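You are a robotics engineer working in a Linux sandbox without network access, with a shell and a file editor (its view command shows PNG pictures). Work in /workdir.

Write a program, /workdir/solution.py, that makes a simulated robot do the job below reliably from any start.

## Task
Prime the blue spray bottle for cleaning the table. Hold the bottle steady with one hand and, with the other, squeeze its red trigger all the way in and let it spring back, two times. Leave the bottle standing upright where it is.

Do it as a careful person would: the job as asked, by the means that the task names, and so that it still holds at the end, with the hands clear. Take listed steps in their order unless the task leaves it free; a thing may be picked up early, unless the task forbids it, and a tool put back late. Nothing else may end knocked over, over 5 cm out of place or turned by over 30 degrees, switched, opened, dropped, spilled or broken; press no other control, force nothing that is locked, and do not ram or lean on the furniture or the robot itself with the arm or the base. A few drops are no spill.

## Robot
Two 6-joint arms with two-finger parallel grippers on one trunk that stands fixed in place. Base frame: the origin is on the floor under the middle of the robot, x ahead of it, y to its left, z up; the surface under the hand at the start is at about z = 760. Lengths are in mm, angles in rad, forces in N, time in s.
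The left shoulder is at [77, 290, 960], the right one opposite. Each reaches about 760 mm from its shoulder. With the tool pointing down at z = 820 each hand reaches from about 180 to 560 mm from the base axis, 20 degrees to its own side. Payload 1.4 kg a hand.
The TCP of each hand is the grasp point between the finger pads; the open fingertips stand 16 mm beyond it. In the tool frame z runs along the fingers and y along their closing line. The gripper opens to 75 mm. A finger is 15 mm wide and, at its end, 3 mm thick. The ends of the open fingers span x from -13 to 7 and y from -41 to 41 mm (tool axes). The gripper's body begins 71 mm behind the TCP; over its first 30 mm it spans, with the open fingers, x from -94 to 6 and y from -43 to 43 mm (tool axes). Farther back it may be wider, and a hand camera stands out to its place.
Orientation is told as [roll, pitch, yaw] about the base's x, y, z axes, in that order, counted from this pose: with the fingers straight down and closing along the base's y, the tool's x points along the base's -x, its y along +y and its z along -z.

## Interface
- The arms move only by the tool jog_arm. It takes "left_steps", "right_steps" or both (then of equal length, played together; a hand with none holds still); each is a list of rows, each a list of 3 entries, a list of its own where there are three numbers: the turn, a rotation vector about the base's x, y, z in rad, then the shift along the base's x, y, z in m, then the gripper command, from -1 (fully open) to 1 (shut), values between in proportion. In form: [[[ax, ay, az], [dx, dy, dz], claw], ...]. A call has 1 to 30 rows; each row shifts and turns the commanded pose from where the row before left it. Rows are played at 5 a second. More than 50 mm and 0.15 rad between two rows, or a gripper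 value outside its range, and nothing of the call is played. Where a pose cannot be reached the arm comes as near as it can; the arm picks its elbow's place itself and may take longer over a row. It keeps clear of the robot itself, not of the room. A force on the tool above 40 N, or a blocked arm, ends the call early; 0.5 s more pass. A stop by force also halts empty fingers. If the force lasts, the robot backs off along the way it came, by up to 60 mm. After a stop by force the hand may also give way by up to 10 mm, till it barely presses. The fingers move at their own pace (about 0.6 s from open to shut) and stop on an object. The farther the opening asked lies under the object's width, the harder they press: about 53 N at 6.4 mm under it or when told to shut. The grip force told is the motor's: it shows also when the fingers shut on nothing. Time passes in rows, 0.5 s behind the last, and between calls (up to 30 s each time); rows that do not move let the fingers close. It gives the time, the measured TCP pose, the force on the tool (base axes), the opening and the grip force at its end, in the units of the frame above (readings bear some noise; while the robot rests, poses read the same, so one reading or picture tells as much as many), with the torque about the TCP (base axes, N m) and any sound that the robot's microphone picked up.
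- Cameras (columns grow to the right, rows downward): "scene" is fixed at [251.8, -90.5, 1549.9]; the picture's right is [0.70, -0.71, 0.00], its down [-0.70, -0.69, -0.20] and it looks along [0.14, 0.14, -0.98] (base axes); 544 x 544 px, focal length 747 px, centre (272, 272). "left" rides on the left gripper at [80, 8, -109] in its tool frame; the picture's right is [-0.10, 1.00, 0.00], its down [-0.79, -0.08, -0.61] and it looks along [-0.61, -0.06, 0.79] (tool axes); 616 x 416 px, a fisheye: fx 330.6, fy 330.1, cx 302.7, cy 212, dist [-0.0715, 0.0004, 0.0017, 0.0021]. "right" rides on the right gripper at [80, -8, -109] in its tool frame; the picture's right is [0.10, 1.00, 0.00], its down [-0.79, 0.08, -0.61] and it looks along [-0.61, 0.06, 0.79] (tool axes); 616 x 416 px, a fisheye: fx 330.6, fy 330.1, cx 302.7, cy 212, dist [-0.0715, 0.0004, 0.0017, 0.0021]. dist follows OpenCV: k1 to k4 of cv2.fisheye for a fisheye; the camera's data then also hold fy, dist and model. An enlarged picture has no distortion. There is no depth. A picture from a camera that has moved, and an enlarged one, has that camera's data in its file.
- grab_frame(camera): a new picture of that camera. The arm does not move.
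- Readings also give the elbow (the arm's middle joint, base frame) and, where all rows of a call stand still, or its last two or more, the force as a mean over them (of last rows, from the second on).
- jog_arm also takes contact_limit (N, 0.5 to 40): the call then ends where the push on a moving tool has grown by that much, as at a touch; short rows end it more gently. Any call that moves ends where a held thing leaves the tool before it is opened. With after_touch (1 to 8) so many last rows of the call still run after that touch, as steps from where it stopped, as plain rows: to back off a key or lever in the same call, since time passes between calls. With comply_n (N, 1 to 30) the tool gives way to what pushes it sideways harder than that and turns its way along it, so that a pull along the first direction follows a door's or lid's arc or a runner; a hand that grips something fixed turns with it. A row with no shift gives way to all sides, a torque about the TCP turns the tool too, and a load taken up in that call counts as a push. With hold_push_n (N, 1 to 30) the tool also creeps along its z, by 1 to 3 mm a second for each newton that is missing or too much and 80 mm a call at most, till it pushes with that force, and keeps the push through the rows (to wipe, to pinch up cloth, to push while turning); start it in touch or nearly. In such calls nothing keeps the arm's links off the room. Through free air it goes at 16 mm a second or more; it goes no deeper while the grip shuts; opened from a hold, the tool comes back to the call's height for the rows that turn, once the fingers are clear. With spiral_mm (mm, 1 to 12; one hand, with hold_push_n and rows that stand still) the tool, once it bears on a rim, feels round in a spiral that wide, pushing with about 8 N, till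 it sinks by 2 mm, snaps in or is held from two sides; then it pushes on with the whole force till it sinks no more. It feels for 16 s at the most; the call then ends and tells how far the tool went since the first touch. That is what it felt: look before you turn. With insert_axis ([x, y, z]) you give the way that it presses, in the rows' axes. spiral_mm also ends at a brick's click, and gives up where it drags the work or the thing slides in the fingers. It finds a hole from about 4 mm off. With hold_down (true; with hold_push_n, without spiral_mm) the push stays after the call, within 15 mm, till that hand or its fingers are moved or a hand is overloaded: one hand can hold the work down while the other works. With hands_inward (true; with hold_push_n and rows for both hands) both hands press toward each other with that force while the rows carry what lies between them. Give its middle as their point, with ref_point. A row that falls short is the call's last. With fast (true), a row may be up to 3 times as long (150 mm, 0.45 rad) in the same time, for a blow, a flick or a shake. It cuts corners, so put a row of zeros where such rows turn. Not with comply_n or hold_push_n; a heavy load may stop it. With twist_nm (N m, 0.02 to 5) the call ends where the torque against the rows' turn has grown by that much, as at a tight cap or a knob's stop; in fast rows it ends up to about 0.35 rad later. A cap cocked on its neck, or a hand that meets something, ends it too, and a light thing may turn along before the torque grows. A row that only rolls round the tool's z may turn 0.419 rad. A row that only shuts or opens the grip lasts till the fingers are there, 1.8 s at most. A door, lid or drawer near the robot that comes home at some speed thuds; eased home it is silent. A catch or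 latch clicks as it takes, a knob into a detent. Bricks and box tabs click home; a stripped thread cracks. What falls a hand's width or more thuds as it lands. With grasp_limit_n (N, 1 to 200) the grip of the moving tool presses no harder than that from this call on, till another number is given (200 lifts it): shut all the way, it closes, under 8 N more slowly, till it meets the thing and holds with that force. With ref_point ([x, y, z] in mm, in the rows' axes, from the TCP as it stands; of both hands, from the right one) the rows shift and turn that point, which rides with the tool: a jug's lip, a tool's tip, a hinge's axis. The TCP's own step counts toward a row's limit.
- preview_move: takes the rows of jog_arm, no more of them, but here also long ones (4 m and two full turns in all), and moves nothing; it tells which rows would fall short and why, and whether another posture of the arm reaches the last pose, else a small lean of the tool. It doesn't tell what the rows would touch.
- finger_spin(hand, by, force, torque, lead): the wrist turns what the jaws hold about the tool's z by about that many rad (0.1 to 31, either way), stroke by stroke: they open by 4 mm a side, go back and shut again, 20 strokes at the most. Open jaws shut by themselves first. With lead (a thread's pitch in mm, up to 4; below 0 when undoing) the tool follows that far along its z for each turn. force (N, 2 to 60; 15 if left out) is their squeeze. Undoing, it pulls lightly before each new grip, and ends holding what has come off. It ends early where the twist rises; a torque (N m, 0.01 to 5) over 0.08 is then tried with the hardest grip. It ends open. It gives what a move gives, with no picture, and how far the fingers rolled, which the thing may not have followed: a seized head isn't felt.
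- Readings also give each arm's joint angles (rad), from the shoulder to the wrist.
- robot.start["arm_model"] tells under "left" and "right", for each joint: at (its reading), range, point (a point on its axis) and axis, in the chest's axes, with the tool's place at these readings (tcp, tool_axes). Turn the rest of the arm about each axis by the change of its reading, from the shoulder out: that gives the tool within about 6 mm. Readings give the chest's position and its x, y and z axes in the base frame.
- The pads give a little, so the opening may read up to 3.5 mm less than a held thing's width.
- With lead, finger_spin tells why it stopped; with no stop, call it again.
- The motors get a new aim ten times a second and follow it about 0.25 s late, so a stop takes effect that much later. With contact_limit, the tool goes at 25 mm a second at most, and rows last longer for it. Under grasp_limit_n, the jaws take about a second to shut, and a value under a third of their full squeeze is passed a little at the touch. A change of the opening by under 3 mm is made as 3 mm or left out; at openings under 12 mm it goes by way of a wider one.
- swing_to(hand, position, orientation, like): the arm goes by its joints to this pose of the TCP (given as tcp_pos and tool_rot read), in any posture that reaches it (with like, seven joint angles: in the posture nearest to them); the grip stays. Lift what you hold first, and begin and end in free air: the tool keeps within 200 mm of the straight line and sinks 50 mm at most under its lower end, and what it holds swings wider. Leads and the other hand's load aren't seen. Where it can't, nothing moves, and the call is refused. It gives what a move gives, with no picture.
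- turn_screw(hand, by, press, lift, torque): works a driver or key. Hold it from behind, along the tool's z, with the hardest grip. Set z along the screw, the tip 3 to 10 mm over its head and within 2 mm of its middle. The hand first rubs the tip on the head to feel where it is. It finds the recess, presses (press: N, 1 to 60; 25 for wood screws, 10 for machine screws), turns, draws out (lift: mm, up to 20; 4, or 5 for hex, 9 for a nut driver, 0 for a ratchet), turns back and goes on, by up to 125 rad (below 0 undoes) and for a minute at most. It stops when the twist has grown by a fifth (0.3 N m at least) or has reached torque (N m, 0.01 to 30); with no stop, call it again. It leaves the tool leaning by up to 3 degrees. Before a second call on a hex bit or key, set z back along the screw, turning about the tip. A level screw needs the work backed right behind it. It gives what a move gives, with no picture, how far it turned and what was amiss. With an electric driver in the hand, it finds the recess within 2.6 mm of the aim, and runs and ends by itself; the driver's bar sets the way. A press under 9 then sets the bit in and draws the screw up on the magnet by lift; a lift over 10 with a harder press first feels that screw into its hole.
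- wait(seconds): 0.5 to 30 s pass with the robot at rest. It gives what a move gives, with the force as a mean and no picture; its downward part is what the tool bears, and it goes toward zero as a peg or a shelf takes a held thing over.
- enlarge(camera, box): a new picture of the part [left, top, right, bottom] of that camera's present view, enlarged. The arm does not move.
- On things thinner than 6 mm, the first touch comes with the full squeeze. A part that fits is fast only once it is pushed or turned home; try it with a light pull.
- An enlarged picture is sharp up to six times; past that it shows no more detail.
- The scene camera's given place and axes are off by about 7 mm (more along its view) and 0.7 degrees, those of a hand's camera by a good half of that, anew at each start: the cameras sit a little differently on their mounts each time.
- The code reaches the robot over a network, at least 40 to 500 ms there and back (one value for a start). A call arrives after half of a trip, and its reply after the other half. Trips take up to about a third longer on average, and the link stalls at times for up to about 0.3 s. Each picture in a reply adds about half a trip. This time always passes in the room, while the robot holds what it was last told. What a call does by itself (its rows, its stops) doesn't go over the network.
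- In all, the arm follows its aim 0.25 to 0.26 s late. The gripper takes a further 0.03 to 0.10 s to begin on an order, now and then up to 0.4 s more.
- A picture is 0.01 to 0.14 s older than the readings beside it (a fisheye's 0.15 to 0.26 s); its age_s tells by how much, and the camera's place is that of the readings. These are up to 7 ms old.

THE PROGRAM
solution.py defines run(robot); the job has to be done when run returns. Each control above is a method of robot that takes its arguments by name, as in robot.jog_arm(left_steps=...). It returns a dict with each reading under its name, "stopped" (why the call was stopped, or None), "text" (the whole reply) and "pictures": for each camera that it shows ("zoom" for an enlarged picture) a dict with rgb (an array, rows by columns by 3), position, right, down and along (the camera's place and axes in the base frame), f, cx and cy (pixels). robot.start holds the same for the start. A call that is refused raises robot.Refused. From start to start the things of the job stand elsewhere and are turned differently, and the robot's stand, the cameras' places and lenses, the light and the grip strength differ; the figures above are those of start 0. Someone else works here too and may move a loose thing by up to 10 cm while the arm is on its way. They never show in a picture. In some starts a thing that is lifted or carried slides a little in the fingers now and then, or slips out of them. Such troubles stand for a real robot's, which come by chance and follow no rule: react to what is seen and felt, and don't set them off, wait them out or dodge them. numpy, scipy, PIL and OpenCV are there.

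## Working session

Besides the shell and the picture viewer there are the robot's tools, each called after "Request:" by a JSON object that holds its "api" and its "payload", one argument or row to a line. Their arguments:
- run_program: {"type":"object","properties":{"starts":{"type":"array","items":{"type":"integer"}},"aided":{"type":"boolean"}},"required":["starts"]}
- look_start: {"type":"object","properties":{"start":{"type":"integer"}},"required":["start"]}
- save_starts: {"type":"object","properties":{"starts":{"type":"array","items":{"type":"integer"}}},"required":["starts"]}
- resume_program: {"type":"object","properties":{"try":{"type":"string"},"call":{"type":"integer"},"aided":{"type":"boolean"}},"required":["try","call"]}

Start 0 reads:
time: 0.0
left_tcp_pos: [303.6, 137.7, 1008.5]
left_tool_rot: [0.012, 0.009, -0.003]
left_wrist_force: [-0.8, 0.3, -1.1]
left_ft_torque: [0.0, -0.01, -0.01]
left_finger_gap: 75.0
left_grasp_force: 0.1
left_joint angles: [0.517, 0.241, 0.0, 1.442, 1.471, 1.578, 0.515]
left_elbow: [131.9, 259.0, 1215.9]
right_tcp_pos: [297.2, -151.1, 989.6]
right_tool_rot: [0.005, 0.001, -0.002]
right_wrist_force: [0.2, -0.3, 0.5]
right_ft_torque: [0.01, -0.02, 0.01]
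right_finger_gap: 75.0
right_grasp_force: 0.1
right_joint angles: [0.483, 0.175, 0.0, 1.597, 1.368, 1.566, 0.485]
right_elbow: [118.3, -269.2, 1220.1]
chest position: [-0.1, 0.0, 960.0]
chest axes: [[1.0, -0.0002, 0.0], [0.0002, 1.0, 0.0], [0.0, 0.0, 1.0]]
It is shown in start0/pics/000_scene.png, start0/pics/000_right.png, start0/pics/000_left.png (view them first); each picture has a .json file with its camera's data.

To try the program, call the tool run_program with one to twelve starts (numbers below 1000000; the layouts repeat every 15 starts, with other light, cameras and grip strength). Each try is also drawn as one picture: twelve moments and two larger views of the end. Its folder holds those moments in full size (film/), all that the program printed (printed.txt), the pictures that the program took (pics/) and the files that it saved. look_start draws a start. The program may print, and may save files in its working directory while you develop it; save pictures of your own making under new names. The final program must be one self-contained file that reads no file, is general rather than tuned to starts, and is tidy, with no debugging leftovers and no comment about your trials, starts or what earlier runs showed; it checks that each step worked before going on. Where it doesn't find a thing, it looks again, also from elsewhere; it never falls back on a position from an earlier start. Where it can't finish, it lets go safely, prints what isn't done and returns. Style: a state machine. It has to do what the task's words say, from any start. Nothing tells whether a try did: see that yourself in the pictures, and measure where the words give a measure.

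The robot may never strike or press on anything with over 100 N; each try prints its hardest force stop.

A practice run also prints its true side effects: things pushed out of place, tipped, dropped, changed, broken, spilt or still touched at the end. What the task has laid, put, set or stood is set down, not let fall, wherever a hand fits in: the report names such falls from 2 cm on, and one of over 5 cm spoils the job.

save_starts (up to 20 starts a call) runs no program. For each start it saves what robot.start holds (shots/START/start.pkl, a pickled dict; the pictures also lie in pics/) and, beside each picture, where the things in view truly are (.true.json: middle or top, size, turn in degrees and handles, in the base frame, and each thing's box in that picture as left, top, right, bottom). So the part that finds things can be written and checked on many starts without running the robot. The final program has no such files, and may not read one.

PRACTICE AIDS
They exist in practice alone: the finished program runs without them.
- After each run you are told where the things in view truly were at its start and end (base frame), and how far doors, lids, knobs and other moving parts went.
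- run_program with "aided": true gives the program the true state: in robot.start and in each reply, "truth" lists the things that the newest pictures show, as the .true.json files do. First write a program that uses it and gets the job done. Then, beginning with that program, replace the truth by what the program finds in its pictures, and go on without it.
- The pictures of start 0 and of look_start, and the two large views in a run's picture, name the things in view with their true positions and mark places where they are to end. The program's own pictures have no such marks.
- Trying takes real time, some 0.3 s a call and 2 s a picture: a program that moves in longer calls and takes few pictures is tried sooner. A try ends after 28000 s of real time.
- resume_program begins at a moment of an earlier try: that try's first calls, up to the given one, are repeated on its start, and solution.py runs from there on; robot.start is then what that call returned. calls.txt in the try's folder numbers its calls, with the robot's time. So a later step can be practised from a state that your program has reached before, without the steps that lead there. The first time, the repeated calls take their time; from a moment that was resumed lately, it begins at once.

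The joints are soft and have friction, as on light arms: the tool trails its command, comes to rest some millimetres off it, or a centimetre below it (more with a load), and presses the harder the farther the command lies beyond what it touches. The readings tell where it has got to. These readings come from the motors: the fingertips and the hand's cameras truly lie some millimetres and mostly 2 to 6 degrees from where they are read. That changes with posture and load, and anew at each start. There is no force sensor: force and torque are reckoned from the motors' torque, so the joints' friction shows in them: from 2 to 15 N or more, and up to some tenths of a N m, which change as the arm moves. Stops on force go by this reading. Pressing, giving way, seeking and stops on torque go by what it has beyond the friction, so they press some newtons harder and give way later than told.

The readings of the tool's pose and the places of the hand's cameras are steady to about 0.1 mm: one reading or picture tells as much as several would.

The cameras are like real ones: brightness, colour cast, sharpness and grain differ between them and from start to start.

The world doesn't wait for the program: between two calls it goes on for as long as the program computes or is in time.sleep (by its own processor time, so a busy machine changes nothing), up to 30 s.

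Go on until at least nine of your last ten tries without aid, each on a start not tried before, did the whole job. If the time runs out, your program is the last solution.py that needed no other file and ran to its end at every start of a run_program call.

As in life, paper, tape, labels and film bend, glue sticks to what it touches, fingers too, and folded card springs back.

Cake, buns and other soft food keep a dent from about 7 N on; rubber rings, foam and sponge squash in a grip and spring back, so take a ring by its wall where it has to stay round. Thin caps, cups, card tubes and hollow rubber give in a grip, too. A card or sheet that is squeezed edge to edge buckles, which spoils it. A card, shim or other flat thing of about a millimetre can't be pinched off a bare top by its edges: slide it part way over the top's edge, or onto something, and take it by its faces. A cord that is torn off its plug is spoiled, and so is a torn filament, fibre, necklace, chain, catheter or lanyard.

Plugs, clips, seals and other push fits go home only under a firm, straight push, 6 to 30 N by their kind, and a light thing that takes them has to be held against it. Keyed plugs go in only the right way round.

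```bash
cd /workdir; ls -laR . | head -60; for f in start0/pics/*.json; do echo $f; cat $f; echo; done; nproc; python3 -V; pip list 2>/dev/null | head -50
```

```text
.:
total 16
drwxr-xr-x  4 agent agent 4096 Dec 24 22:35 .
drwxr-xr-x 22 root  root  4096 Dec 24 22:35 ..
drwxr-xr-x  2 agent agent 4096 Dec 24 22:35 pics
drwxr-xr-x  3 agent agent 4096 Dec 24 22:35 start0

./pics:
total 8
drwxr-xr-x 2 agent agent 4096 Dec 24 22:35 .
drwxr-xr-x 4 agent agent 4096 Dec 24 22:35 ..

./start0:
total 12
drwxr-xr-x 3 agent agent 4096 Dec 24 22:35 .
drwxr-xr-x 4 agent agent 4096 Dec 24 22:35 ..
drwxr-xr-x 2 agent agent 4096 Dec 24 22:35 pics

./start0/pics:
total 1156
drwxr-xr-x 2 agent agent   4096 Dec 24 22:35 .
drwxr-xr-x 3 agent agent   4096 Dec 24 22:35 ..
-rw-r--r-- 1 agent agent    273 Jan  1  1970 000_left.json
-rw-r--r-- 1 agent agent 373137 Jan  1  1970 000_left.png
-rw-r--r-- 1 agent agent    272 Jan  1  1970 000_right.json
-rw-r--r-- 1 agent agent 357518 Jan  1  1970 000_right.png
-rw-r--r-- 1 agent agent    193 Jan  1  1970 000_scene.json
-rw-r--r-- 1 agent agent 425837 Jan  1  1970 000_scene.png
start0/pics/000_left.json
{"position": [224.3, 144.3, 1118.8], "right": [0.1017, 0.9948, 0.0109], "down": [0.7917, -0.0876, 0.6046], "along": [0.6024, -0.0529, -0.7964], "f": 330.6, "cx": 302.7, "cy": 212.0, "fy": 330.1, "dist": [-0.0715, 0.0004, 0.0017, 0.0021], "model": "fisheye", "age_s": 0.258}
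start0/pics/000_right.json
{"position": [217.5, -159.3, 1099.6], "right": [-0.0949, 0.9955, 0.0053], "down": [0.7882, 0.0719, 0.6111], "along": [0.608, 0.0621, -0.7915], "f": 330.6, "cx": 302.7, "cy": 212.0, "fy": 330.1, "dist": [-0.0715, 0.0004, 0.0017, 0.0021], "model": "fisheye", "age_s": 0.167}
start0/pics/000_scene.json
{"position": [251.8, -90.5, 1549.9], "right": [0.6991, -0.715, 0.0], "down": [-0.701, -0.6854, -0.1971], "along": [0.141, 0.1378, -0.9804], "f": 747.3, "cx": 272.0, "cy": 272.0, "age_s": 0.103}
2
Python 3.13.15
```

View /workdir/start0/pics/000_scene.png

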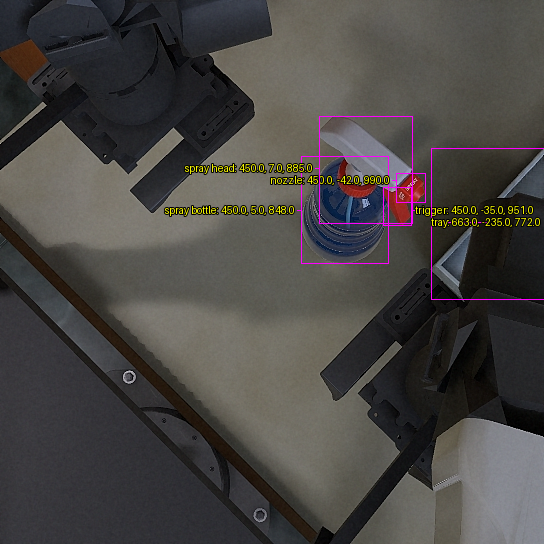

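View /workdir/start0/pics/000_right.png

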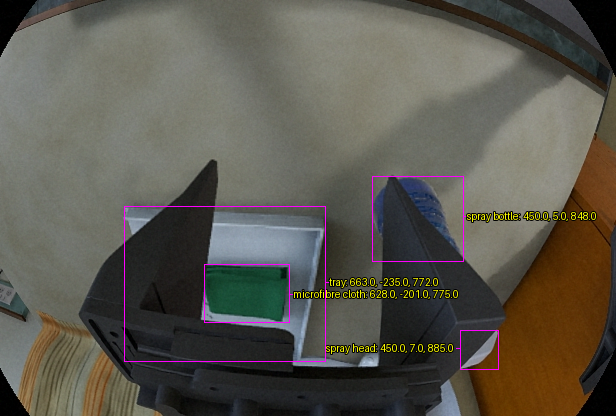

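View /workdir/start0/pics/000_left.png

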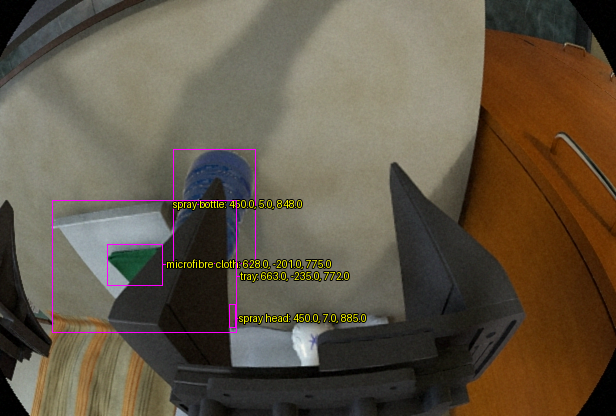

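Request:
{"api": "save_starts", "payload": {
  "starts": [0,1,2,3,4,5,6,7,8,9,10,11,12,13,14]
}}

```text
shots/0: start.pkl, pics/000_scene.true.json, pics/000_right.true.json, pics/000_left.true.json
shots/1: start.pkl, pics/000_scene.true.json, pics/000_right.true.json, pics/000_left.true.json
shots/2: start.pkl, pics/000_scene.true.json, pics/000_right.true.json, pics/000_left.true.json
shots/3: start.pkl, pics/000_scene.true.json, pics/000_right.true.json, pics/000_left.true.json
shots/4: start.pkl, pics/000_scene.true.json, pics/000_right.true.json, pics/000_left.true.json
shots/5: start.pkl, pics/000_scene.true.json, pics/000_right.true.json, pics/000_left.true.json
shots/6: start.pkl, pics/000_scene.true.json, pics/000_right.true.json, pics/000_left.true.json
shots/7: start.pkl, pics/000_scene.true.json, pics/000_right.true.json, pics/000_left.true.json
shots/8: start.pkl, pics/000_scene.true.json, pics/000_right.true.json, pics/000_left.true.json
shots/9: start.pkl, pics/000_scene.true.json, pics/000_right.true.json, pics/000_left.true.json
shots/10: start.pkl, pics/000_scene.true.json, pics/000_right.true.json, pics/000_left.true.json
shots/11: start.pkl, pics/000_scene.true.json, pics/000_right.true.json, pics/000_left.true.json
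shots/12: start.pkl, pics/000_scene.true.json, pics/000_right.true.json, pics/000_left.true.json
shots/13: start.pkl, pics/000_scene.true.json, pics/000_right.true.json, pics/000_left.true.json
shots/14: start.pkl, pics/000_scene.true.json, pics/000_right.true.json, pics/000_left.true.json
```

```bash
cd /workdir; ls shots/0 shots/0/pics; cat shots/0/pics/000_scene.true.json; echo; cat shots/0/pics/000_right.true.json; echo; python3 -c "
import pickle
s=pickle.load(open('shots/0/start.pkl','rb'))
for k,v in s.items():
    if k=='pictures':
        for c,p in v.items(): print(c,{a:(b if a!='rgb' else b.shape) for a,b in p.items()})
    else: print(k,v)
"
```

```text
shots/0:
pics
start.pkl

shots/0/pics:
000_left.json
000_left.png
000_left.true.json
000_right.json
000_right.png
000_right.true.json
000_scene.json
000_scene.png
000_scene.true.json
{"time_s": 0.0, "things": [{"name": "spray bottle", "centre": [450.0, 5.0, 848.0], "size": [90.0, 88.0, 176.0], "yaw": 90.0, "tilt": 0, "foot_top_z": [760.0, 936.0], "box": [301, 156, 388, 263]}, {"name": "trigger", "centre": [450.0, -35.0, 951.0], "handles": [[450.0, -42.0, 943.0]], "moves": "turns", "axis": [1.0, 0.0, 0.0], "pivot": [450.0, -27.0, 977.0], "now": -0.0, "shut_open": [0.0, 22.0], "box": [383, 187, 411, 225]}, {"name": "nozzle", "centre": [450.0, -42.0, 990.0], "handles": [[450.0, -44.0, 990.0]], "moves": "turns", "axis": [0.0, 1.0, 0.0], "pivot": [450.0, -43.0, 990.0], "now": 0.0, "shut_open": [0.0, 90.0], "box": [396, 173, 425, 202]}, {"name": "spray head", "centre": [450.0, 7.0, 885.0], "size": [81.0, 36.0, 232.0], "yaw": 90.0, "tilt": 0, "foot_top_z": [769.0, 1001.0], "box": [319, 116, 412, 223]}, {"name": "microfibre cloth", "centre": [628.0, -201.0, 775.0], "corners": [[683.0, -262.0, 768.0], [685.0, -140.0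, 777.0], [572.0, -138.0, 768.0], [570.0, -265.0, 785.0]], "top_z": 791.0, "own_corners": [[572.0, -138.0, 768.0], [569.0, -147.0, 774.0], [561.0, -149.0, 780.0], [577.0, -137.0, 785.0]], "lies_open": 0.28}, {"name": "tray", "centre": [663.0, -235.0, 772.0], "size": [274.0, 367.0, 25.0], "yaw": -90.0, "tilt": 0, "foot_top_z": [760.0, 785.0], "box": [431, 148, 544, 299]}]}
{"time_s": 0.0, "things": [{"name": "spray bottle", "centre": [450.0, 5.0, 848.0], "size": [90.0, 88.0, 176.0], "yaw": 90.0, "tilt": 0, "foot_top_z": [760.0, 936.0], "box": [372, 176, 463, 261]}, {"name": "trigger", "centre": [450.0, -35.0, 951.0], "handles": [[450.0, -42.0, 943.0]], "moves": "turns", "axis": [1.0, 0.0, 0.0], "pivot": [450.0, -27.0, 977.0], "now": -0.0, "shut_open": [0.0, 22.0]}, {"name": "nozzle", "centre": [450.0, -42.0, 990.0], "handles": [[450.0, -44.0, 990.0]], "moves": "turns", "axis": [0.0, 1.0, 0.0], "pivot": [450.0, -43.0, 990.0], "now": 0.0, "shut_open": [0.0, 90.0]}, {"name": "spray head", "centre": [450.0, 7.0, 885.0], "size": [81.0, 36.0, 232.0], "yaw": 90.0, "tilt": 0, "foot_top_z": [769.0, 1001.0], "box": [460, 330, 498, 369]}, {"name": "microfibre cloth", "centre": [628.0, -201.0, 775.0], "corners": [[683.0, -262.0, 768.0], [685.0, -140.0, 777.0], [572.0, -138.0, 768.0], [570.0, -265.0, 785.0]], "top_z": 791.0, "own_corners": [[572.0, -138.0, 768.0], [569.0, -147.0, 774.0], [561.0, -149.0, 780.0], [577.0, -137.0, 785.0]], "lies_open": 0.28, "box": [204, 264, 289, 322]}, {"name": "tray", "centre": [663.0, -235.0, 772.0], "size": [274.0, 367.0, 25.0], "yaw": -90.0, "tilt": 0, "foot_top_z": [760.0, 785.0], "box": [124, 206, 325, 361]}]}
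stopped None
text time: 0.0
left_tcp_pos: [303.6, 137.7, 1008.5]
left_tool_rot: [0.012, 0.009, -0.003]
left_wrist_force: [-0.8, 0.3, -1.1]
left_ft_torque: [0.0, -0.01, -0.01]
left_finger_gap: 75.0
left_grasp_force: 0.1
left_joint angles: [0.517, 0.241, 0.0, 1.442, 1.471, 1.578, 0.515]
left_elbow: [131.9, 259.0, 1215.9]
right_tcp_pos: [297.2, -151.1, 989.6]
right_tool_rot: [0.005, 0.001, -0.002]
right_wrist_force: [0.2, -0.3, 0.5]
right_ft_torque: [0.01, -0.02, 0.01]
right_finger_gap: 75.0
right_grasp_force: 0.1
right_joint angles: [0.483, 0.175, 0.0, 1.597, 1.368, 1.566, 0.485]
right_elbow: [118.3, -269.2, 1220.1]
chest position: [-0.1, 0.0, 960.0]
chest axes: [[1.0, -0.0002, 0.0], [0.0002, 1.0, 0.0], [0.0, 0.0, 1.0]]
time 0.0
left_tcp_pos [303.6, 137.7, 1008.5]
left_tool_rot [0.012, 0.009, -0.003]
left_wrist_force [-0.8, 0.3, -1.1]
left_ft_torque [0.0, -0.01, -0.01]
left_finger_gap 75.0
left_grasp_force 0.1
left_joint angles [0.517, 0.241, 0.0, 1.442, 1.471, 1.578, 0.515]
left_elbow [131.9, 259.0, 1215.9]
right_tcp_pos [297.2, -151.1, 989.6]
right_tool_rot [0.005, 0.001, -0.002]
right_wrist_force [0.2, -0.3, 0.5]
right_ft_torque [0.01, -0.02, 0.01]
right_finger_gap 75.0
right_grasp_force 0.1
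right_joint angles [0.483, 0.175, 0.0, 1.597, 1.368, 1.566, 0.485]
right_elbow [118.3, -269.2, 1220.1]
chest position [-0.1, 0.0, 960.0]
chest axes [[1.0, -0.0002, 0.0], [0.0002, 1.0, 0.0], [0.0, 0.0, 1.0]]
scene {'position': array([ 251.8,  -90.5, 1549.9]), 'right': array([ 0.6991, -0.715 ,  0.    ]), 'down': array([-0.701 , -0.6854, -0.1971]), 'along': array([ 0.141 ,  0.1378, -0.9804]), 'f': 747.3, 'cx': 272.0, 'cy': 272.0, 'age_s': 0.103, 'rgb': (544, 544, 3)}
right {'position': array([ 217.5, -159.3, 1099.6]), 'right': array([-0.0949,  0.9955,  0.0053]), 'down': array([0.7882, 0.0719, 0.6111]), 'along': array([ 0.608 ,  0.0621, -0.7915]), 'f': 330.6, 'cx': 302.7, 'cy': 212.0, 'fy': 330.1, 'dist': array([-0.0715,  0.0004,  0.0017,  0.0021]), 'model': 'fisheye', 'age_s': 0.167, 'rgb': (416, 616, 3)}
left {'position': array([ 224.3,  144.3, 1118.8]), 'right': array([0.1017, 0.9948, 0.0109]), 'down': array([ 0.7917, -0.0876,  0.6046]), 'along': array([ 0.6024, -0.0529, -0.7964]), 'f': 330.6, 'cx': 302.7, 'cy': 212.0, 'fy': 330.1, 'dist': array([-0.0715,  0.0004,  0.0017,  0.0021]), 'model': 'fisheye', 'age_s': 0.258, 'rgb': (416, 616, 3)}
arm_model {'left': {'at': [0.51697, 0.24173, 0.0, 1.44199, 1.47131, 1.57725, 0.51417], 'range': [[-2.58309, 3.01942], [-1.53589, 2.05949], [0.0, 0.0], [0.03491, 3.05433], [-1.53589, 1.53589], [0.03491, 3.10669], [-2.05949, 2.05949]], 'point': [[60.0, 300.0, -40.9], [77.4, 290.1, 0.0], [77.4, 290.1, 0.0], [132.3, 258.9, 256.3], [349.8, 135.2, 288.4], [383.3, 116.2, 213.9], [348.6, 136.1, 179.1]], 'axis': [[0.0, 0.0, -1.0], [0.4943, 0.8693, 0.0], [0.0, 0.0, 0.0], [0.4943, 0.8693, 0.0], [0.4943, 0.8693, 0.0], [0.8692, -0.4943, -0.0133], [0.0084, -0.0122, 0.9999]], 'slides': [False, False, False, False, False, False, False], 'tcp': [303.6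, 137.8, 48.5], 'tool_axes': [[-1.0, 0.0028, 0.0084], [0.0029, 0.9999, 0.0122], [-0.0084, 0.0122, -0.9999]]}, 'right': {'at': [0.48381, 0.17523, 0.0, 1.59733, 1.36799, 1.56504, 0.48503], 'range': [[-2.58309, 3.01942], [-1.53589, 2.05949], [0.0, 0.0], [0.03491, 3.05433], [-1.53589, 1.53589], [0.03491, 3.10669], [-2.05949, 2.05949]], 'point': [[60.0, -300.0, -40.9], [77.7, -290.7, 0.0], [77.7, -290.7, 0.0], [118.4, -269.3, 260.0], [341.6, -152.0, 269.7], [376.6, -133.7, 195.7], [341.6, -151.8, 160.4]], 'axis': [[0.0, 0.0, 1.0], [-0.4651, 0.8853, 0.0], [0.0, 0.0, 0.0], [-0.4651, 0.8853, 0.0], [-0.4651, 0.8853, 0.0], [-0.8853, -0.4651, -0.0012], [-0.0017, 0.0057, -1.0]], 'slides': [False, False, False, False, False, False, False], 'tcp': [297.4, -151.0, 29.4], 'tool_axes': [[-1.0, 0.0012, 0.0017], [0.0012, 1.0, 0.0057], [-0.0017, 0.0057, -1.0]]}}
```

```bash
cd /workdir; python3 -c "
import pickle,json,numpy as np
from PIL import Image
ims=[]
for i in range(15):
    s=pickle.load(open(f'shots/{i}/start.pkl','rb'))
    ims.append(s['pictures']['scene']['rgb'])
    print(i,s['left_tcp_pos'],s['right_tcp_pos'],s['pictures']['scene']['position'],s['pictures']['scene']['along'],s['pictures']['scene']['rgb'].shape)
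    seen={}
    for c in ['scene','left','right']:
        t=json.load(open(f'shots/{i}/pics/000_{c}.true.json'))
        for o in (t if isinstance(t,list) else t.get('things',t)):
            seen[o['name']]=o
    for o in seen.values(): print('   ',{k:v for k,v in o.items() if k!='box'})
ims.append(ims[0]*0)
for j in range(2):
  Image.fromarray(np.vstack([np.hstack(ims[j*8+r*4:j*8+r*4+4]) for r in range(2)])).save(f'm{j}.png')
"
```

```text
0 [303.6, 137.7, 1008.5] [297.2, -151.1, 989.6] [ 251.8  -90.5 1549.9] [ 0.141   0.1378 -0.9804] (544, 544, 3)
    {'name': 'spray bottle', 'centre': [450.0, 5.0, 848.0], 'size': [90.0, 88.0, 176.0], 'yaw': 90.0, 'tilt': 0, 'foot_top_z': [760.0, 936.0]}
    {'name': 'trigger', 'centre': [450.0, -35.0, 951.0], 'handles': [[450.0, -42.0, 943.0]], 'moves': 'turns', 'axis': [1.0, 0.0, 0.0], 'pivot': [450.0, -27.0, 977.0], 'now': -0.0, 'shut_open': [0.0, 22.0]}
    {'name': 'nozzle', 'centre': [450.0, -42.0, 990.0], 'handles': [[450.0, -44.0, 990.0]], 'moves': 'turns', 'axis': [0.0, 1.0, 0.0], 'pivot': [450.0, -43.0, 990.0], 'now': 0.0, 'shut_open': [0.0, 90.0]}
    {'name': 'spray head', 'centre': [450.0, 7.0, 885.0], 'size': [81.0, 36.0, 232.0], 'yaw': 90.0, 'tilt': 0, 'foot_top_z': [769.0, 1001.0]}
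    {'name': 'microfibre cloth', 'centre': [628.0, -201.0, 775.0], 'corners': [[683.0, -262.0, 768.0], [685.0, -140.0, 777.0], [572.0, -138.0, 768.0], [570.0, -265.0, 785.0]], 'top_z': 791.0, 'own_corners': [[572.0, -138.0, 768.0], [569.0, -147.0, 774.0], [561.0, -149.0, 780.0], [577.0, -137.0, 785.0]], 'lies_open': 0.28}
    {'name': 'tray', 'centre': [663.0, -235.0, 772.0], 'size': [274.0, 367.0, 25.0], 'yaw': -90.0, 'tilt': 0, 'foot_top_z': [760.0, 785.0]}
1 [285.0, 274.5, 937.4] [271.4, 19.9, 960.0] [ 185.9  189.1 1543.7] [ 0.3084 -0.1094 -0.945 ] (544, 544, 3)
    {'name': 'spray bottle', 'centre': [500.0, 198.0, 848.0], 'size': [90.0, 88.0, 176.0], 'yaw': 90.0, 'tilt': 0, 'foot_top_z': [760.0, 936.0]}
    {'name': 'trigger', 'centre': [500.0, 158.0, 951.0], 'handles': [[500.0, 151.0, 943.0]], 'moves': 'turns', 'axis': [1.0, 0.0, 0.0], 'pivot': [500.0, 166.0, 977.0], 'now': -0.0, 'shut_open': [0.0, 22.0]}
    {'name': 'spray head', 'centre': [500.0, 200.0, 885.0], 'size': [81.0, 36.0, 232.0], 'yaw': 90.0, 'tilt': 0, 'foot_top_z': [769.0, 1001.0]}
    {'name': 'nozzle', 'centre': [500.0, 151.0, 990.0], 'handles': [[500.0, 149.0, 990.0]], 'moves': 'turns', 'axis': [0.0, 1.0, 0.0], 'pivot': [500.0, 150.0, 990.0], 'now': 0.0, 'shut_open': [0.0, 90.0]}
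    {'name': 'tall wardrobe door', 'centre': [452.0, 606.0, 1021.0], 'handles': [[413.0, 410.0, 925.0]], 'moves': 'turns', 'axis': [0.0, 0.0, -1.0], 'pivot': [441.0, 845.0, 0.0], 'now': 0.0, 'shut_open': [0.0, 100.0]}
2 [312.2, 119.9, 959.3] [297.0, -148.5, 1016.0] [ 257.1  -76.9 1572.1] [ 0.2637  0.1725 -0.949 ] (544, 544, 3)
    {'name': 'spray bottle', 'centre': [538.0, 0.0, 848.0], 'size': [90.0, 88.0, 176.0], 'yaw': 90.0, 'tilt': 0, 'foot_top_z': [760.0, 936.0]}
    {'name': 'trigger', 'centre': [538.0, -40.0, 951.0], 'handles': [[538.0, -47.0, 943.0]], 'moves': 'turns', 'axis': [1.0, 0.0, 0.0], 'pivot': [538.0, -32.0, 977.0], 'now': -0.0, 'shut_open': [0.0, 22.0]}
    {'name': 'spray head', 'centre': [538.0, 2.0, 885.0], 'size': [81.0, 36.0, 232.0], 'yaw': 90.0, 'tilt': 0, 'foot_top_z': [769.0, 1001.0]}
    {'name': 'nozzle', 'centre': [538.0, -47.0, 990.0], 'handles': [[538.0, -49.0, 990.0]], 'moves': 'turns', 'axis': [0.0, 1.0, 0.0], 'pivot': [538.0, -48.0, 990.0], 'now': 0.0, 'shut_open': [0.0, 90.0]}
    {'name': 'microfibre cloth', 'centre': [628.0, -251.0, 775.0], 'corners': [[683.0, -312.0, 768.0], [685.0, -190.0, 777.0], [572.0, -188.0, 768.0], [570.0, -315.0, 785.0]], 'top_z': 791.0, 'own_corners': [[572.0, -188.0, 768.0], [569.0, -197.0, 774.0], [561.0, -199.0, 780.0], [577.0, -187.0, 785.0]], 'lies_open': 0.28}
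    {'name': 'tall wardrobe door', 'centre': [402.0, 556.0, 1021.0], 'handles': [[363.0, 360.0, 925.0]], 'moves': 'turns', 'axis': [0.0, 0.0, -1.0], 'pivot': [391.0, 795.0, 0.0], 'now': 0.0, 'shut_open': [0.0, 100.0]}
3 [316.0, 103.2, 938.7] [361.4, -159.1, 938.0] [2.2510e+02 6.0000e-01 1.5566e+03] [ 0.1506 -0.0371 -0.9879] (544, 544, 3)
    {'name': 'spray bottle', 'centre': [431.0, 0.0, 848.0], 'size': [90.0, 88.0, 176.0], 'yaw': 90.0, 'tilt': 0, 'foot_top_z': [760.0, 936.0]}
    {'name': 'trigger', 'centre': [431.0, -40.0, 951.0], 'handles': [[431.0, -47.0, 943.0]], 'moves': 'turns', 'axis': [1.0, 0.0, 0.0], 'pivot': [431.0, -32.0, 977.0], 'now': -0.0, 'shut_open': [0.0, 22.0]}
    {'name': 'nozzle', 'centre': [431.0, -47.0, 990.0], 'handles': [[431.0, -49.0, 990.0]], 'moves': 'turns', 'axis': [0.0, 1.0, 0.0], 'pivot': [431.0, -48.0, 990.0], 'now': 0.0, 'shut_open': [0.0, 90.0]}
    {'name': 'spray head', 'centre': [431.0, 2.0, 885.0], 'size': [81.0, 36.0, 232.0], 'yaw': 90.0, 'tilt': 0, 'foot_top_z': [769.0, 1001.0]}
    {'name': 'microfibre cloth', 'centre': [678.0, -251.0, 775.0], 'corners': [[733.0, -312.0, 768.0], [735.0, -190.0, 777.0], [622.0, -188.0, 768.0], [620.0, -315.0, 785.0]], 'top_z': 791.0, 'own_corners': [[622.0, -188.0, 768.0], [619.0, -197.0, 774.0], [611.0, -199.0, 780.0], [627.0, -187.0, 785.0]], 'lies_open': 0.28}
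    {'name': 'tray', 'centre': [713.0, -285.0, 772.0], 'size': [274.0, 367.0, 25.0], 'yaw': -90.0, 'tilt': 0, 'foot_top_z': [760.0, 785.0]}
4 [272.3, 281.7, 970.0] [270.9, -37.2, 980.4] [ 272.5   40.9 1589.7] [ 0.216   0.1395 -0.9664] (544, 544, 3)
    {'name': 'spray bottle', 'centre': [500.0, 178.0, 848.0], 'size': [90.0, 88.0, 176.0], 'yaw': 90.0, 'tilt': 0, 'foot_top_z': [760.0, 936.0]}
    {'name': 'trigger', 'centre': [500.0, 138.0, 951.0], 'handles': [[500.0, 131.0, 943.0]], 'moves': 'turns', 'axis': [1.0, 0.0, 0.0], 'pivot': [500.0, 146.0, 977.0], 'now': -0.0, 'shut_open': [0.0, 22.0]}
    {'name': 'spray head', 'centre': [500.0, 180.0, 885.0], 'size': [81.0, 36.0, 232.0], 'yaw': 90.0, 'tilt': 0, 'foot_top_z': [769.0, 1001.0]}
    {'name': 'nozzle', 'centre': [500.0, 131.0, 990.0], 'handles': [[500.0, 129.0, 990.0]], 'moves': 'turns', 'axis': [0.0, 1.0, 0.0], 'pivot': [500.0, 130.0, 990.0], 'now': 0.0, 'shut_open': [0.0, 90.0]}
    {'name': 'tall wardrobe door', 'centre': [452.0, 556.0, 1021.0], 'handles': [[413.0, 360.0, 925.0]], 'moves': 'turns', 'axis': [0.0, 0.0, -1.0], 'pivot': [441.0, 795.0, 0.0], 'now': 0.0, 'shut_open': [0.0, 100.0]}
5 [260.0, 79.0, 1003.1] [298.4, -147.4, 1022.1] [ -29.3   16.3 1851.6] [ 0.3562 -0.0614 -0.9324] (544, 544, 3)
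    {'name': 'spray bottle', 'centre': [404.0, -50.0, 848.0], 'size': [90.0, 88.0, 176.0], 'yaw': 90.0, 'tilt': 0, 'foot_top_z': [760.0, 936.0]}
    {'name': 'trigger', 'centre': [404.0, -90.0, 951.0], 'handles': [[404.0, -97.0, 943.0]], 'moves': 'turns', 'axis': [1.0, 0.0, 0.0], 'pivot': [404.0, -82.0, 977.0], 'now': -0.0, 'shut_open': [0.0, 22.0]}
    {'name': 'nozzle', 'centre': [404.0, -97.0, 990.0], 'handles': [[404.0, -99.0, 990.0]], 'moves': 'turns', 'axis': [0.0, 1.0, 0.0], 'pivot': [404.0, -98.0, 990.0], 'now': 0.0, 'shut_open': [0.0, 90.0]}
    {'name': 'spray head', 'centre': [404.0, -48.0, 885.0], 'size': [81.0, 36.0, 232.0], 'yaw': 90.0, 'tilt': 0, 'foot_top_z': [769.0, 1001.0]}
6 [358.0, 164.9, 938.4] [314.7, -106.9, 937.7] [ 259.1  110.1 1540.4] [ 0.2403 -0.0969 -0.9659] (544, 544, 3)
    {'name': 'spray bottle', 'centre': [500.0, 58.0, 848.0], 'size': [90.0, 88.0, 176.0], 'yaw': 90.0, 'tilt': 0, 'foot_top_z': [760.0, 936.0]}
    {'name': 'trigger', 'centre': [500.0, 18.0, 951.0], 'handles': [[500.0, 11.0, 943.0]], 'moves': 'turns', 'axis': [1.0, 0.0, 0.0], 'pivot': [500.0, 26.0, 977.0], 'now': -0.0, 'shut_open': [0.0, 22.0]}
    {'name': 'spray head', 'centre': [500.0, 60.0, 885.0], 'size': [81.0, 36.0, 232.0], 'yaw': 90.0, 'tilt': 0, 'foot_top_z': [769.0, 1001.0]}
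    {'name': 'nozzle', 'centre': [500.0, 11.0, 990.0], 'handles': [[500.0, 9.0, 990.0]], 'moves': 'turns', 'axis': [0.0, 1.0, 0.0], 'pivot': [500.0, 10.0, 990.0], 'now': 0.0, 'shut_open': [0.0, 90.0]}
    {'name': 'tall wardrobe door', 'centre': [452.0, 506.0, 1021.0], 'handles': [[413.0, 310.0, 925.0]], 'moves': 'turns', 'axis': [0.0, 0.0, -1.0], 'pivot': [441.0, 745.0, 0.0], 'now': 0.0, 'shut_open': [0.0, 100.0]}
    {'name': 'microfibre cloth', 'centre': [678.0, -301.0, 775.0], 'corners': [[733.0, -362.0, 768.0], [735.0, -240.0, 777.0], [622.0, -238.0, 768.0], [620.0, -365.0, 785.0]], 'top_z': 791.0, 'own_corners': [[622.0, -238.0, 768.0], [619.0, -247.0, 774.0], [611.0, -249.0, 780.0], [627.0, -237.0, 785.0]], 'lies_open': 0.28}
7 [328.6, 217.5, 973.8] [320.1, -90.7, 937.9] [ 204.4  103.6 1553.1] [ 0.2073 -0.0526 -0.9769] (544, 544, 3)
    {'name': 'spray bottle', 'centre': [426.0, 50.0, 848.0], 'size': [90.0, 88.0, 176.0], 'yaw': 90.0, 'tilt': 0, 'foot_top_z': [760.0, 936.0]}
    {'name': 'trigger', 'centre': [426.0, 10.0, 951.0], 'handles': [[426.0, 3.0, 943.0]], 'moves': 'turns', 'axis': [1.0, 0.0, 0.0], 'pivot': [426.0, 18.0, 977.0], 'now': -0.0, 'shut_open': [0.0, 22.0]}
    {'name': 'nozzle', 'centre': [426.0, 3.0, 990.0], 'handles': [[426.0, 1.0, 990.0]], 'moves': 'turns', 'axis': [0.0, 1.0, 0.0], 'pivot': [426.0, 2.0, 990.0], 'now': 0.0, 'shut_open': [0.0, 90.0]}
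    {'name': 'spray head', 'centre': [426.0, 52.0, 885.0], 'size': [81.0, 36.0, 232.0], 'yaw': 90.0, 'tilt': 0, 'foot_top_z': [769.0, 1001.0]}
    {'name': 'microfibre cloth', 'centre': [678.0, -201.0, 775.0], 'corners': [[733.0, -262.0, 768.0], [735.0, -140.0, 777.0], [622.0, -138.0, 768.0], [620.0, -265.0, 785.0]], 'top_z': 791.0, 'own_corners': [[622.0, -138.0, 768.0], [619.0, -147.0, 774.0], [611.0, -149.0, 780.0], [627.0, -137.0, 785.0]], 'lies_open': 0.28}
    {'name': 'tall wardrobe door', 'centre': [452.0, 606.0, 1021.0], 'handles': [[413.0, 410.0, 925.0]], 'moves': 'turns', 'axis': [0.0, 0.0, -1.0], 'pivot': [441.0, 845.0, 0.0], 'now': 0.0, 'shut_open': [0.0, 100.0]}
8 [330.6, 217.1, 937.6] [266.4, -56.2, 971.6] [ 159.4   69.2 1542.8] [ 0.3905  0.0211 -0.9204] (544, 544, 3)
    {'name': 'spray bottle', 'centre': [500.0, 90.0, 848.0], 'size': [90.0, 88.0, 176.0], 'yaw': 90.0, 'tilt': 0, 'foot_top_z': [760.0, 936.0]}
    {'name': 'trigger', 'centre': [500.0, 50.0, 951.0], 'handles': [[500.0, 43.0, 943.0]], 'moves': 'turns', 'axis': [1.0, 0.0, 0.0], 'pivot': [500.0, 58.0, 977.0], 'now': -0.0, 'shut_open': [0.0, 22.0]}
    {'name': 'spray head', 'centre': [500.0, 92.0, 885.0], 'size': [81.0, 36.0, 232.0], 'yaw': 90.0, 'tilt': 0, 'foot_top_z': [769.0, 1001.0]}
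    {'name': 'nozzle', 'centre': [500.0, 43.0, 990.0], 'handles': [[500.0, 41.0, 990.0]], 'moves': 'turns', 'axis': [0.0, 1.0, 0.0], 'pivot': [500.0, 42.0, 990.0], 'now': 0.0, 'shut_open': [0.0, 90.0]}
    {'name': 'tall wardrobe door', 'centre': [452.0, 556.0, 1021.0], 'handles': [[413.0, 360.0, 925.0]], 'moves': 'turns', 'axis': [0.0, 0.0, -1.0], 'pivot': [441.0, 795.0, 0.0], 'now': 0.0, 'shut_open': [0.0, 100.0]}
9 [256.8, 89.0, 1003.0] [312.9, -113.6, 998.1] [ 299.6  -27.6 1607.9] [ 0.313   0.0287 -0.9493] (544, 544, 3)
    {'name': 'spray bottle', 'centre': [610.0, 0.0, 848.0], 'size': [90.0, 88.0, 176.0], 'yaw': 90.0, 'tilt': 0, 'foot_top_z': [760.0, 936.0]}
    {'name': 'trigger', 'centre': [610.0, -40.0, 951.0], 'handles': [[610.0, -47.0, 943.0]], 'moves': 'turns', 'axis': [1.0, 0.0, 0.0], 'pivot': [610.0, -32.0, 977.0], 'now': -0.0, 'shut_open': [0.0, 22.0]}
    {'name': 'nozzle', 'centre': [610.0, -47.0, 990.0], 'handles': [[610.0, -49.0, 990.0]], 'moves': 'turns', 'axis': [0.0, 1.0, 0.0], 'pivot': [610.0, -48.0, 990.0], 'now': 0.0, 'shut_open': [0.0, 90.0]}
    {'name': 'spray head', 'centre': [610.0, 2.0, 885.0], 'size': [81.0, 36.0, 232.0], 'yaw': 90.0, 'tilt': 0, 'foot_top_z': [769.0, 1001.0]}
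    {'name': 'microfibre cloth', 'centre': [678.0, -251.0, 775.0], 'corners': [[733.0, -312.0, 768.0], [735.0, -190.0, 777.0], [622.0, -188.0, 768.0], [620.0, -315.0, 785.0]], 'top_z': 791.0, 'own_corners': [[622.0, -188.0, 768.0], [619.0, -197.0, 774.0], [611.0, -199.0, 780.0], [627.0, -187.0, 785.0]], 'lies_open': 0.28}
10 [262.4, 72.7, 989.6] [287.0, -166.6, 997.8] [ 137.4  -48.5 1553.8] [ 0.1737  0.0099 -0.9847] (544, 544, 3)
    {'name': 'spray bottle', 'centre': [347.0, -50.0, 848.0], 'size': [90.0, 88.0, 176.0], 'yaw': 90.0, 'tilt': 0, 'foot_top_z': [760.0, 936.0]}
    {'name': 'trigger', 'centre': [347.0, -90.0, 951.0], 'handles': [[347.0, -97.0, 943.0]], 'moves': 'turns', 'axis': [1.0, 0.0, 0.0], 'pivot': [347.0, -82.0, 977.0], 'now': -0.0, 'shut_open': [0.0, 22.0]}
    {'name': 'nozzle', 'centre': [347.0, -97.0, 990.0], 'handles': [[347.0, -99.0, 990.0]], 'moves': 'turns', 'axis': [0.0, 1.0, 0.0], 'pivot': [347.0, -98.0, 990.0], 'now': 0.0, 'shut_open': [0.0, 90.0]}
    {'name': 'spray head', 'centre': [347.0, -48.0, 885.0], 'size': [81.0, 36.0, 232.0], 'yaw': 90.0, 'tilt': 0, 'foot_top_z': [769.0, 1001.0]}
11 [361.3, 154.9, 938.3] [318.9, -99.2, 967.4] [ 183.9  149.9 1535.9] [ 0.2351 -0.2489 -0.9396] (544, 544, 3)
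    {'name': 'spray bottle', 'centre': [413.0, 0.0, 848.0], 'size': [90.0, 88.0, 176.0], 'yaw': 90.0, 'tilt': 0, 'foot_top_z': [760.0, 936.0]}
    {'name': 'trigger', 'centre': [413.0, -40.0, 951.0], 'handles': [[413.0, -47.0, 943.0]], 'moves': 'turns', 'axis': [1.0, 0.0, 0.0], 'pivot': [413.0, -32.0, 977.0], 'now': -0.0, 'shut_open': [0.0, 22.0]}
    {'name': 'nozzle', 'centre': [413.0, -47.0, 990.0], 'handles': [[413.0, -49.0, 990.0]], 'moves': 'turns', 'axis': [0.0, 1.0, 0.0], 'pivot': [413.0, -48.0, 990.0], 'now': 0.0, 'shut_open': [0.0, 90.0]}
    {'name': 'spray head', 'centre': [413.0, 2.0, 885.0], 'size': [81.0, 36.0, 232.0], 'yaw': 90.0, 'tilt': 0, 'foot_top_z': [769.0, 1001.0]}
    {'name': 'tall wardrobe door', 'centre': [502.0, 556.0, 1021.0], 'handles': [[463.0, 360.0, 925.0]], 'moves': 'turns', 'axis': [0.0, 0.0, -1.0], 'pivot': [491.0, 795.0, 0.0], 'now': 0.0, 'shut_open': [0.0, 100.0]}
12 [358.0, 169.2, 938.7] [301.6, -143.6, 969.4] [ 128.7  -26.9 1570.1] [ 0.216   0.0335 -0.9758] (544, 544, 3)
    {'name': 'spray bottle', 'centre': [366.0, 0.0, 848.0], 'size': [90.0, 88.0, 176.0], 'yaw': 90.0, 'tilt': 0, 'foot_top_z': [760.0, 936.0]}
    {'name': 'trigger', 'centre': [366.0, -40.0, 951.0], 'handles': [[366.0, -47.0, 943.0]], 'moves': 'turns', 'axis': [1.0, 0.0, 0.0], 'pivot': [366.0, -32.0, 977.0], 'now': -0.0, 'shut_open': [0.0, 22.0]}
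    {'name': 'nozzle', 'centre': [366.0, -47.0, 990.0], 'handles': [[366.0, -49.0, 990.0]], 'moves': 'turns', 'axis': [0.0, 1.0, 0.0], 'pivot': [366.0, -48.0, 990.0], 'now': 0.0, 'shut_open': [0.0, 90.0]}
    {'name': 'spray head', 'centre': [366.0, 2.0, 885.0], 'size': [81.0, 36.0, 232.0], 'yaw': 90.0, 'tilt': 0, 'foot_top_z': [769.0, 1001.0]}
    {'name': 'tall wardrobe door', 'centre': [452.0, 556.0, 1021.0], 'handles': [[413.0, 360.0, 925.0]], 'moves': 'turns', 'axis': [0.0, 0.0, -1.0], 'pivot': [441.0, 795.0, 0.0], 'now': 0.0, 'shut_open': [0.0, 100.0]}
    {'name': 'microfibre cloth', 'centre': [678.0, -251.0, 775.0], 'corners': [[733.0, -312.0, 768.0], [735.0, -190.0, 777.0], [622.0, -188.0, 768.0], [620.0, -315.0, 785.0]], 'top_z': 791.0, 'own_corners': [[622.0, -188.0, 768.0], [619.0, -197.0, 774.0], [611.0, -199.0, 780.0], [627.0, -187.0, 785.0]], 'lies_open': 0.28}
13 [338.3, 206.0, 937.8] [322.5, -81.8, 938.5] [ 237.2   45.2 1545.8] [ 0.2608  0.0377 -0.9647] (544, 544, 3)
    {'name': 'spray bottle', 'centre': [500.0, 57.0, 848.0], 'size': [90.0, 88.0, 176.0], 'yaw': 90.0, 'tilt': 0, 'foot_top_z': [760.0, 936.0]}
    {'name': 'trigger', 'centre': [500.0, 17.0, 951.0], 'handles': [[500.0, 10.0, 943.0]], 'moves': 'turns', 'axis': [1.0, 0.0, 0.0], 'pivot': [500.0, 25.0, 977.0], 'now': -0.0, 'shut_open': [0.0, 22.0]}
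    {'name': 'nozzle', 'centre': [500.0, 10.0, 990.0], 'handles': [[500.0, 8.0, 990.0]], 'moves': 'turns', 'axis': [0.0, 1.0, 0.0], 'pivot': [500.0, 9.0, 990.0], 'now': 0.0, 'shut_open': [0.0, 90.0]}
    {'name': 'spray head', 'centre': [500.0, 59.0, 885.0], 'size': [81.0, 36.0, 232.0], 'yaw': 90.0, 'tilt': 0, 'foot_top_z': [769.0, 1001.0]}
    {'name': 'tall wardrobe door', 'centre': [452.0, 506.0, 1021.0], 'handles': [[413.0, 310.0, 925.0]], 'moves': 'turns', 'axis': [0.0, 0.0, -1.0], 'pivot': [441.0, 745.0, 0.0], 'now': 0.0, 'shut_open': [0.0, 100.0]}
    {'name': 'microfibre cloth', 'centre': [678.0, -301.0, 775.0], 'corners': [[733.0, -362.0, 768.0], [735.0, -240.0, 777.0], [622.0, -238.0, 768.0], [620.0, -365.0, 785.0]], 'top_z': 791.0, 'own_corners': [[622.0, -238.0, 768.0], [619.0, -247.0, 774.0], [611.0, -249.0, 780.0], [627.0, -237.0, 785.0]], 'lies_open': 0.28}
14 [293.9, 156.6, 984.5] [265.8, -57.3, 964.6] [  84.8  114.9 1533.7] [ 0.3121 -0.0984 -0.9449] (544, 544, 3)
    {'name': 'spray bottle', 'centre': [363.0, 50.0, 848.0], 'size': [90.0, 88.0, 176.0], 'yaw': 90.0, 'tilt': 0, 'foot_top_z': [760.0, 936.0]}
    {'name': 'trigger', 'centre': [363.0, 10.0, 951.0], 'handles': [[363.0, 3.0, 943.0]], 'moves': 'turns', 'axis': [1.0, 0.0, 0.0], 'pivot': [363.0, 18.0, 977.0], 'now': -0.0, 'shut_open': [0.0, 22.0]}
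    {'name': 'nozzle', 'centre': [363.0, 3.0, 990.0], 'handles': [[363.0, 1.0, 990.0]], 'moves': 'turns', 'axis': [0.0, 1.0, 0.0], 'pivot': [363.0, 2.0, 990.0], 'now': 0.0, 'shut_open': [0.0, 90.0]}
    {'name': 'spray head', 'centre': [363.0, 52.0, 885.0], 'size': [81.0, 36.0, 232.0], 'yaw': 90.0, 'tilt': 0, 'foot_top_z': [769.0, 1001.0]}
```

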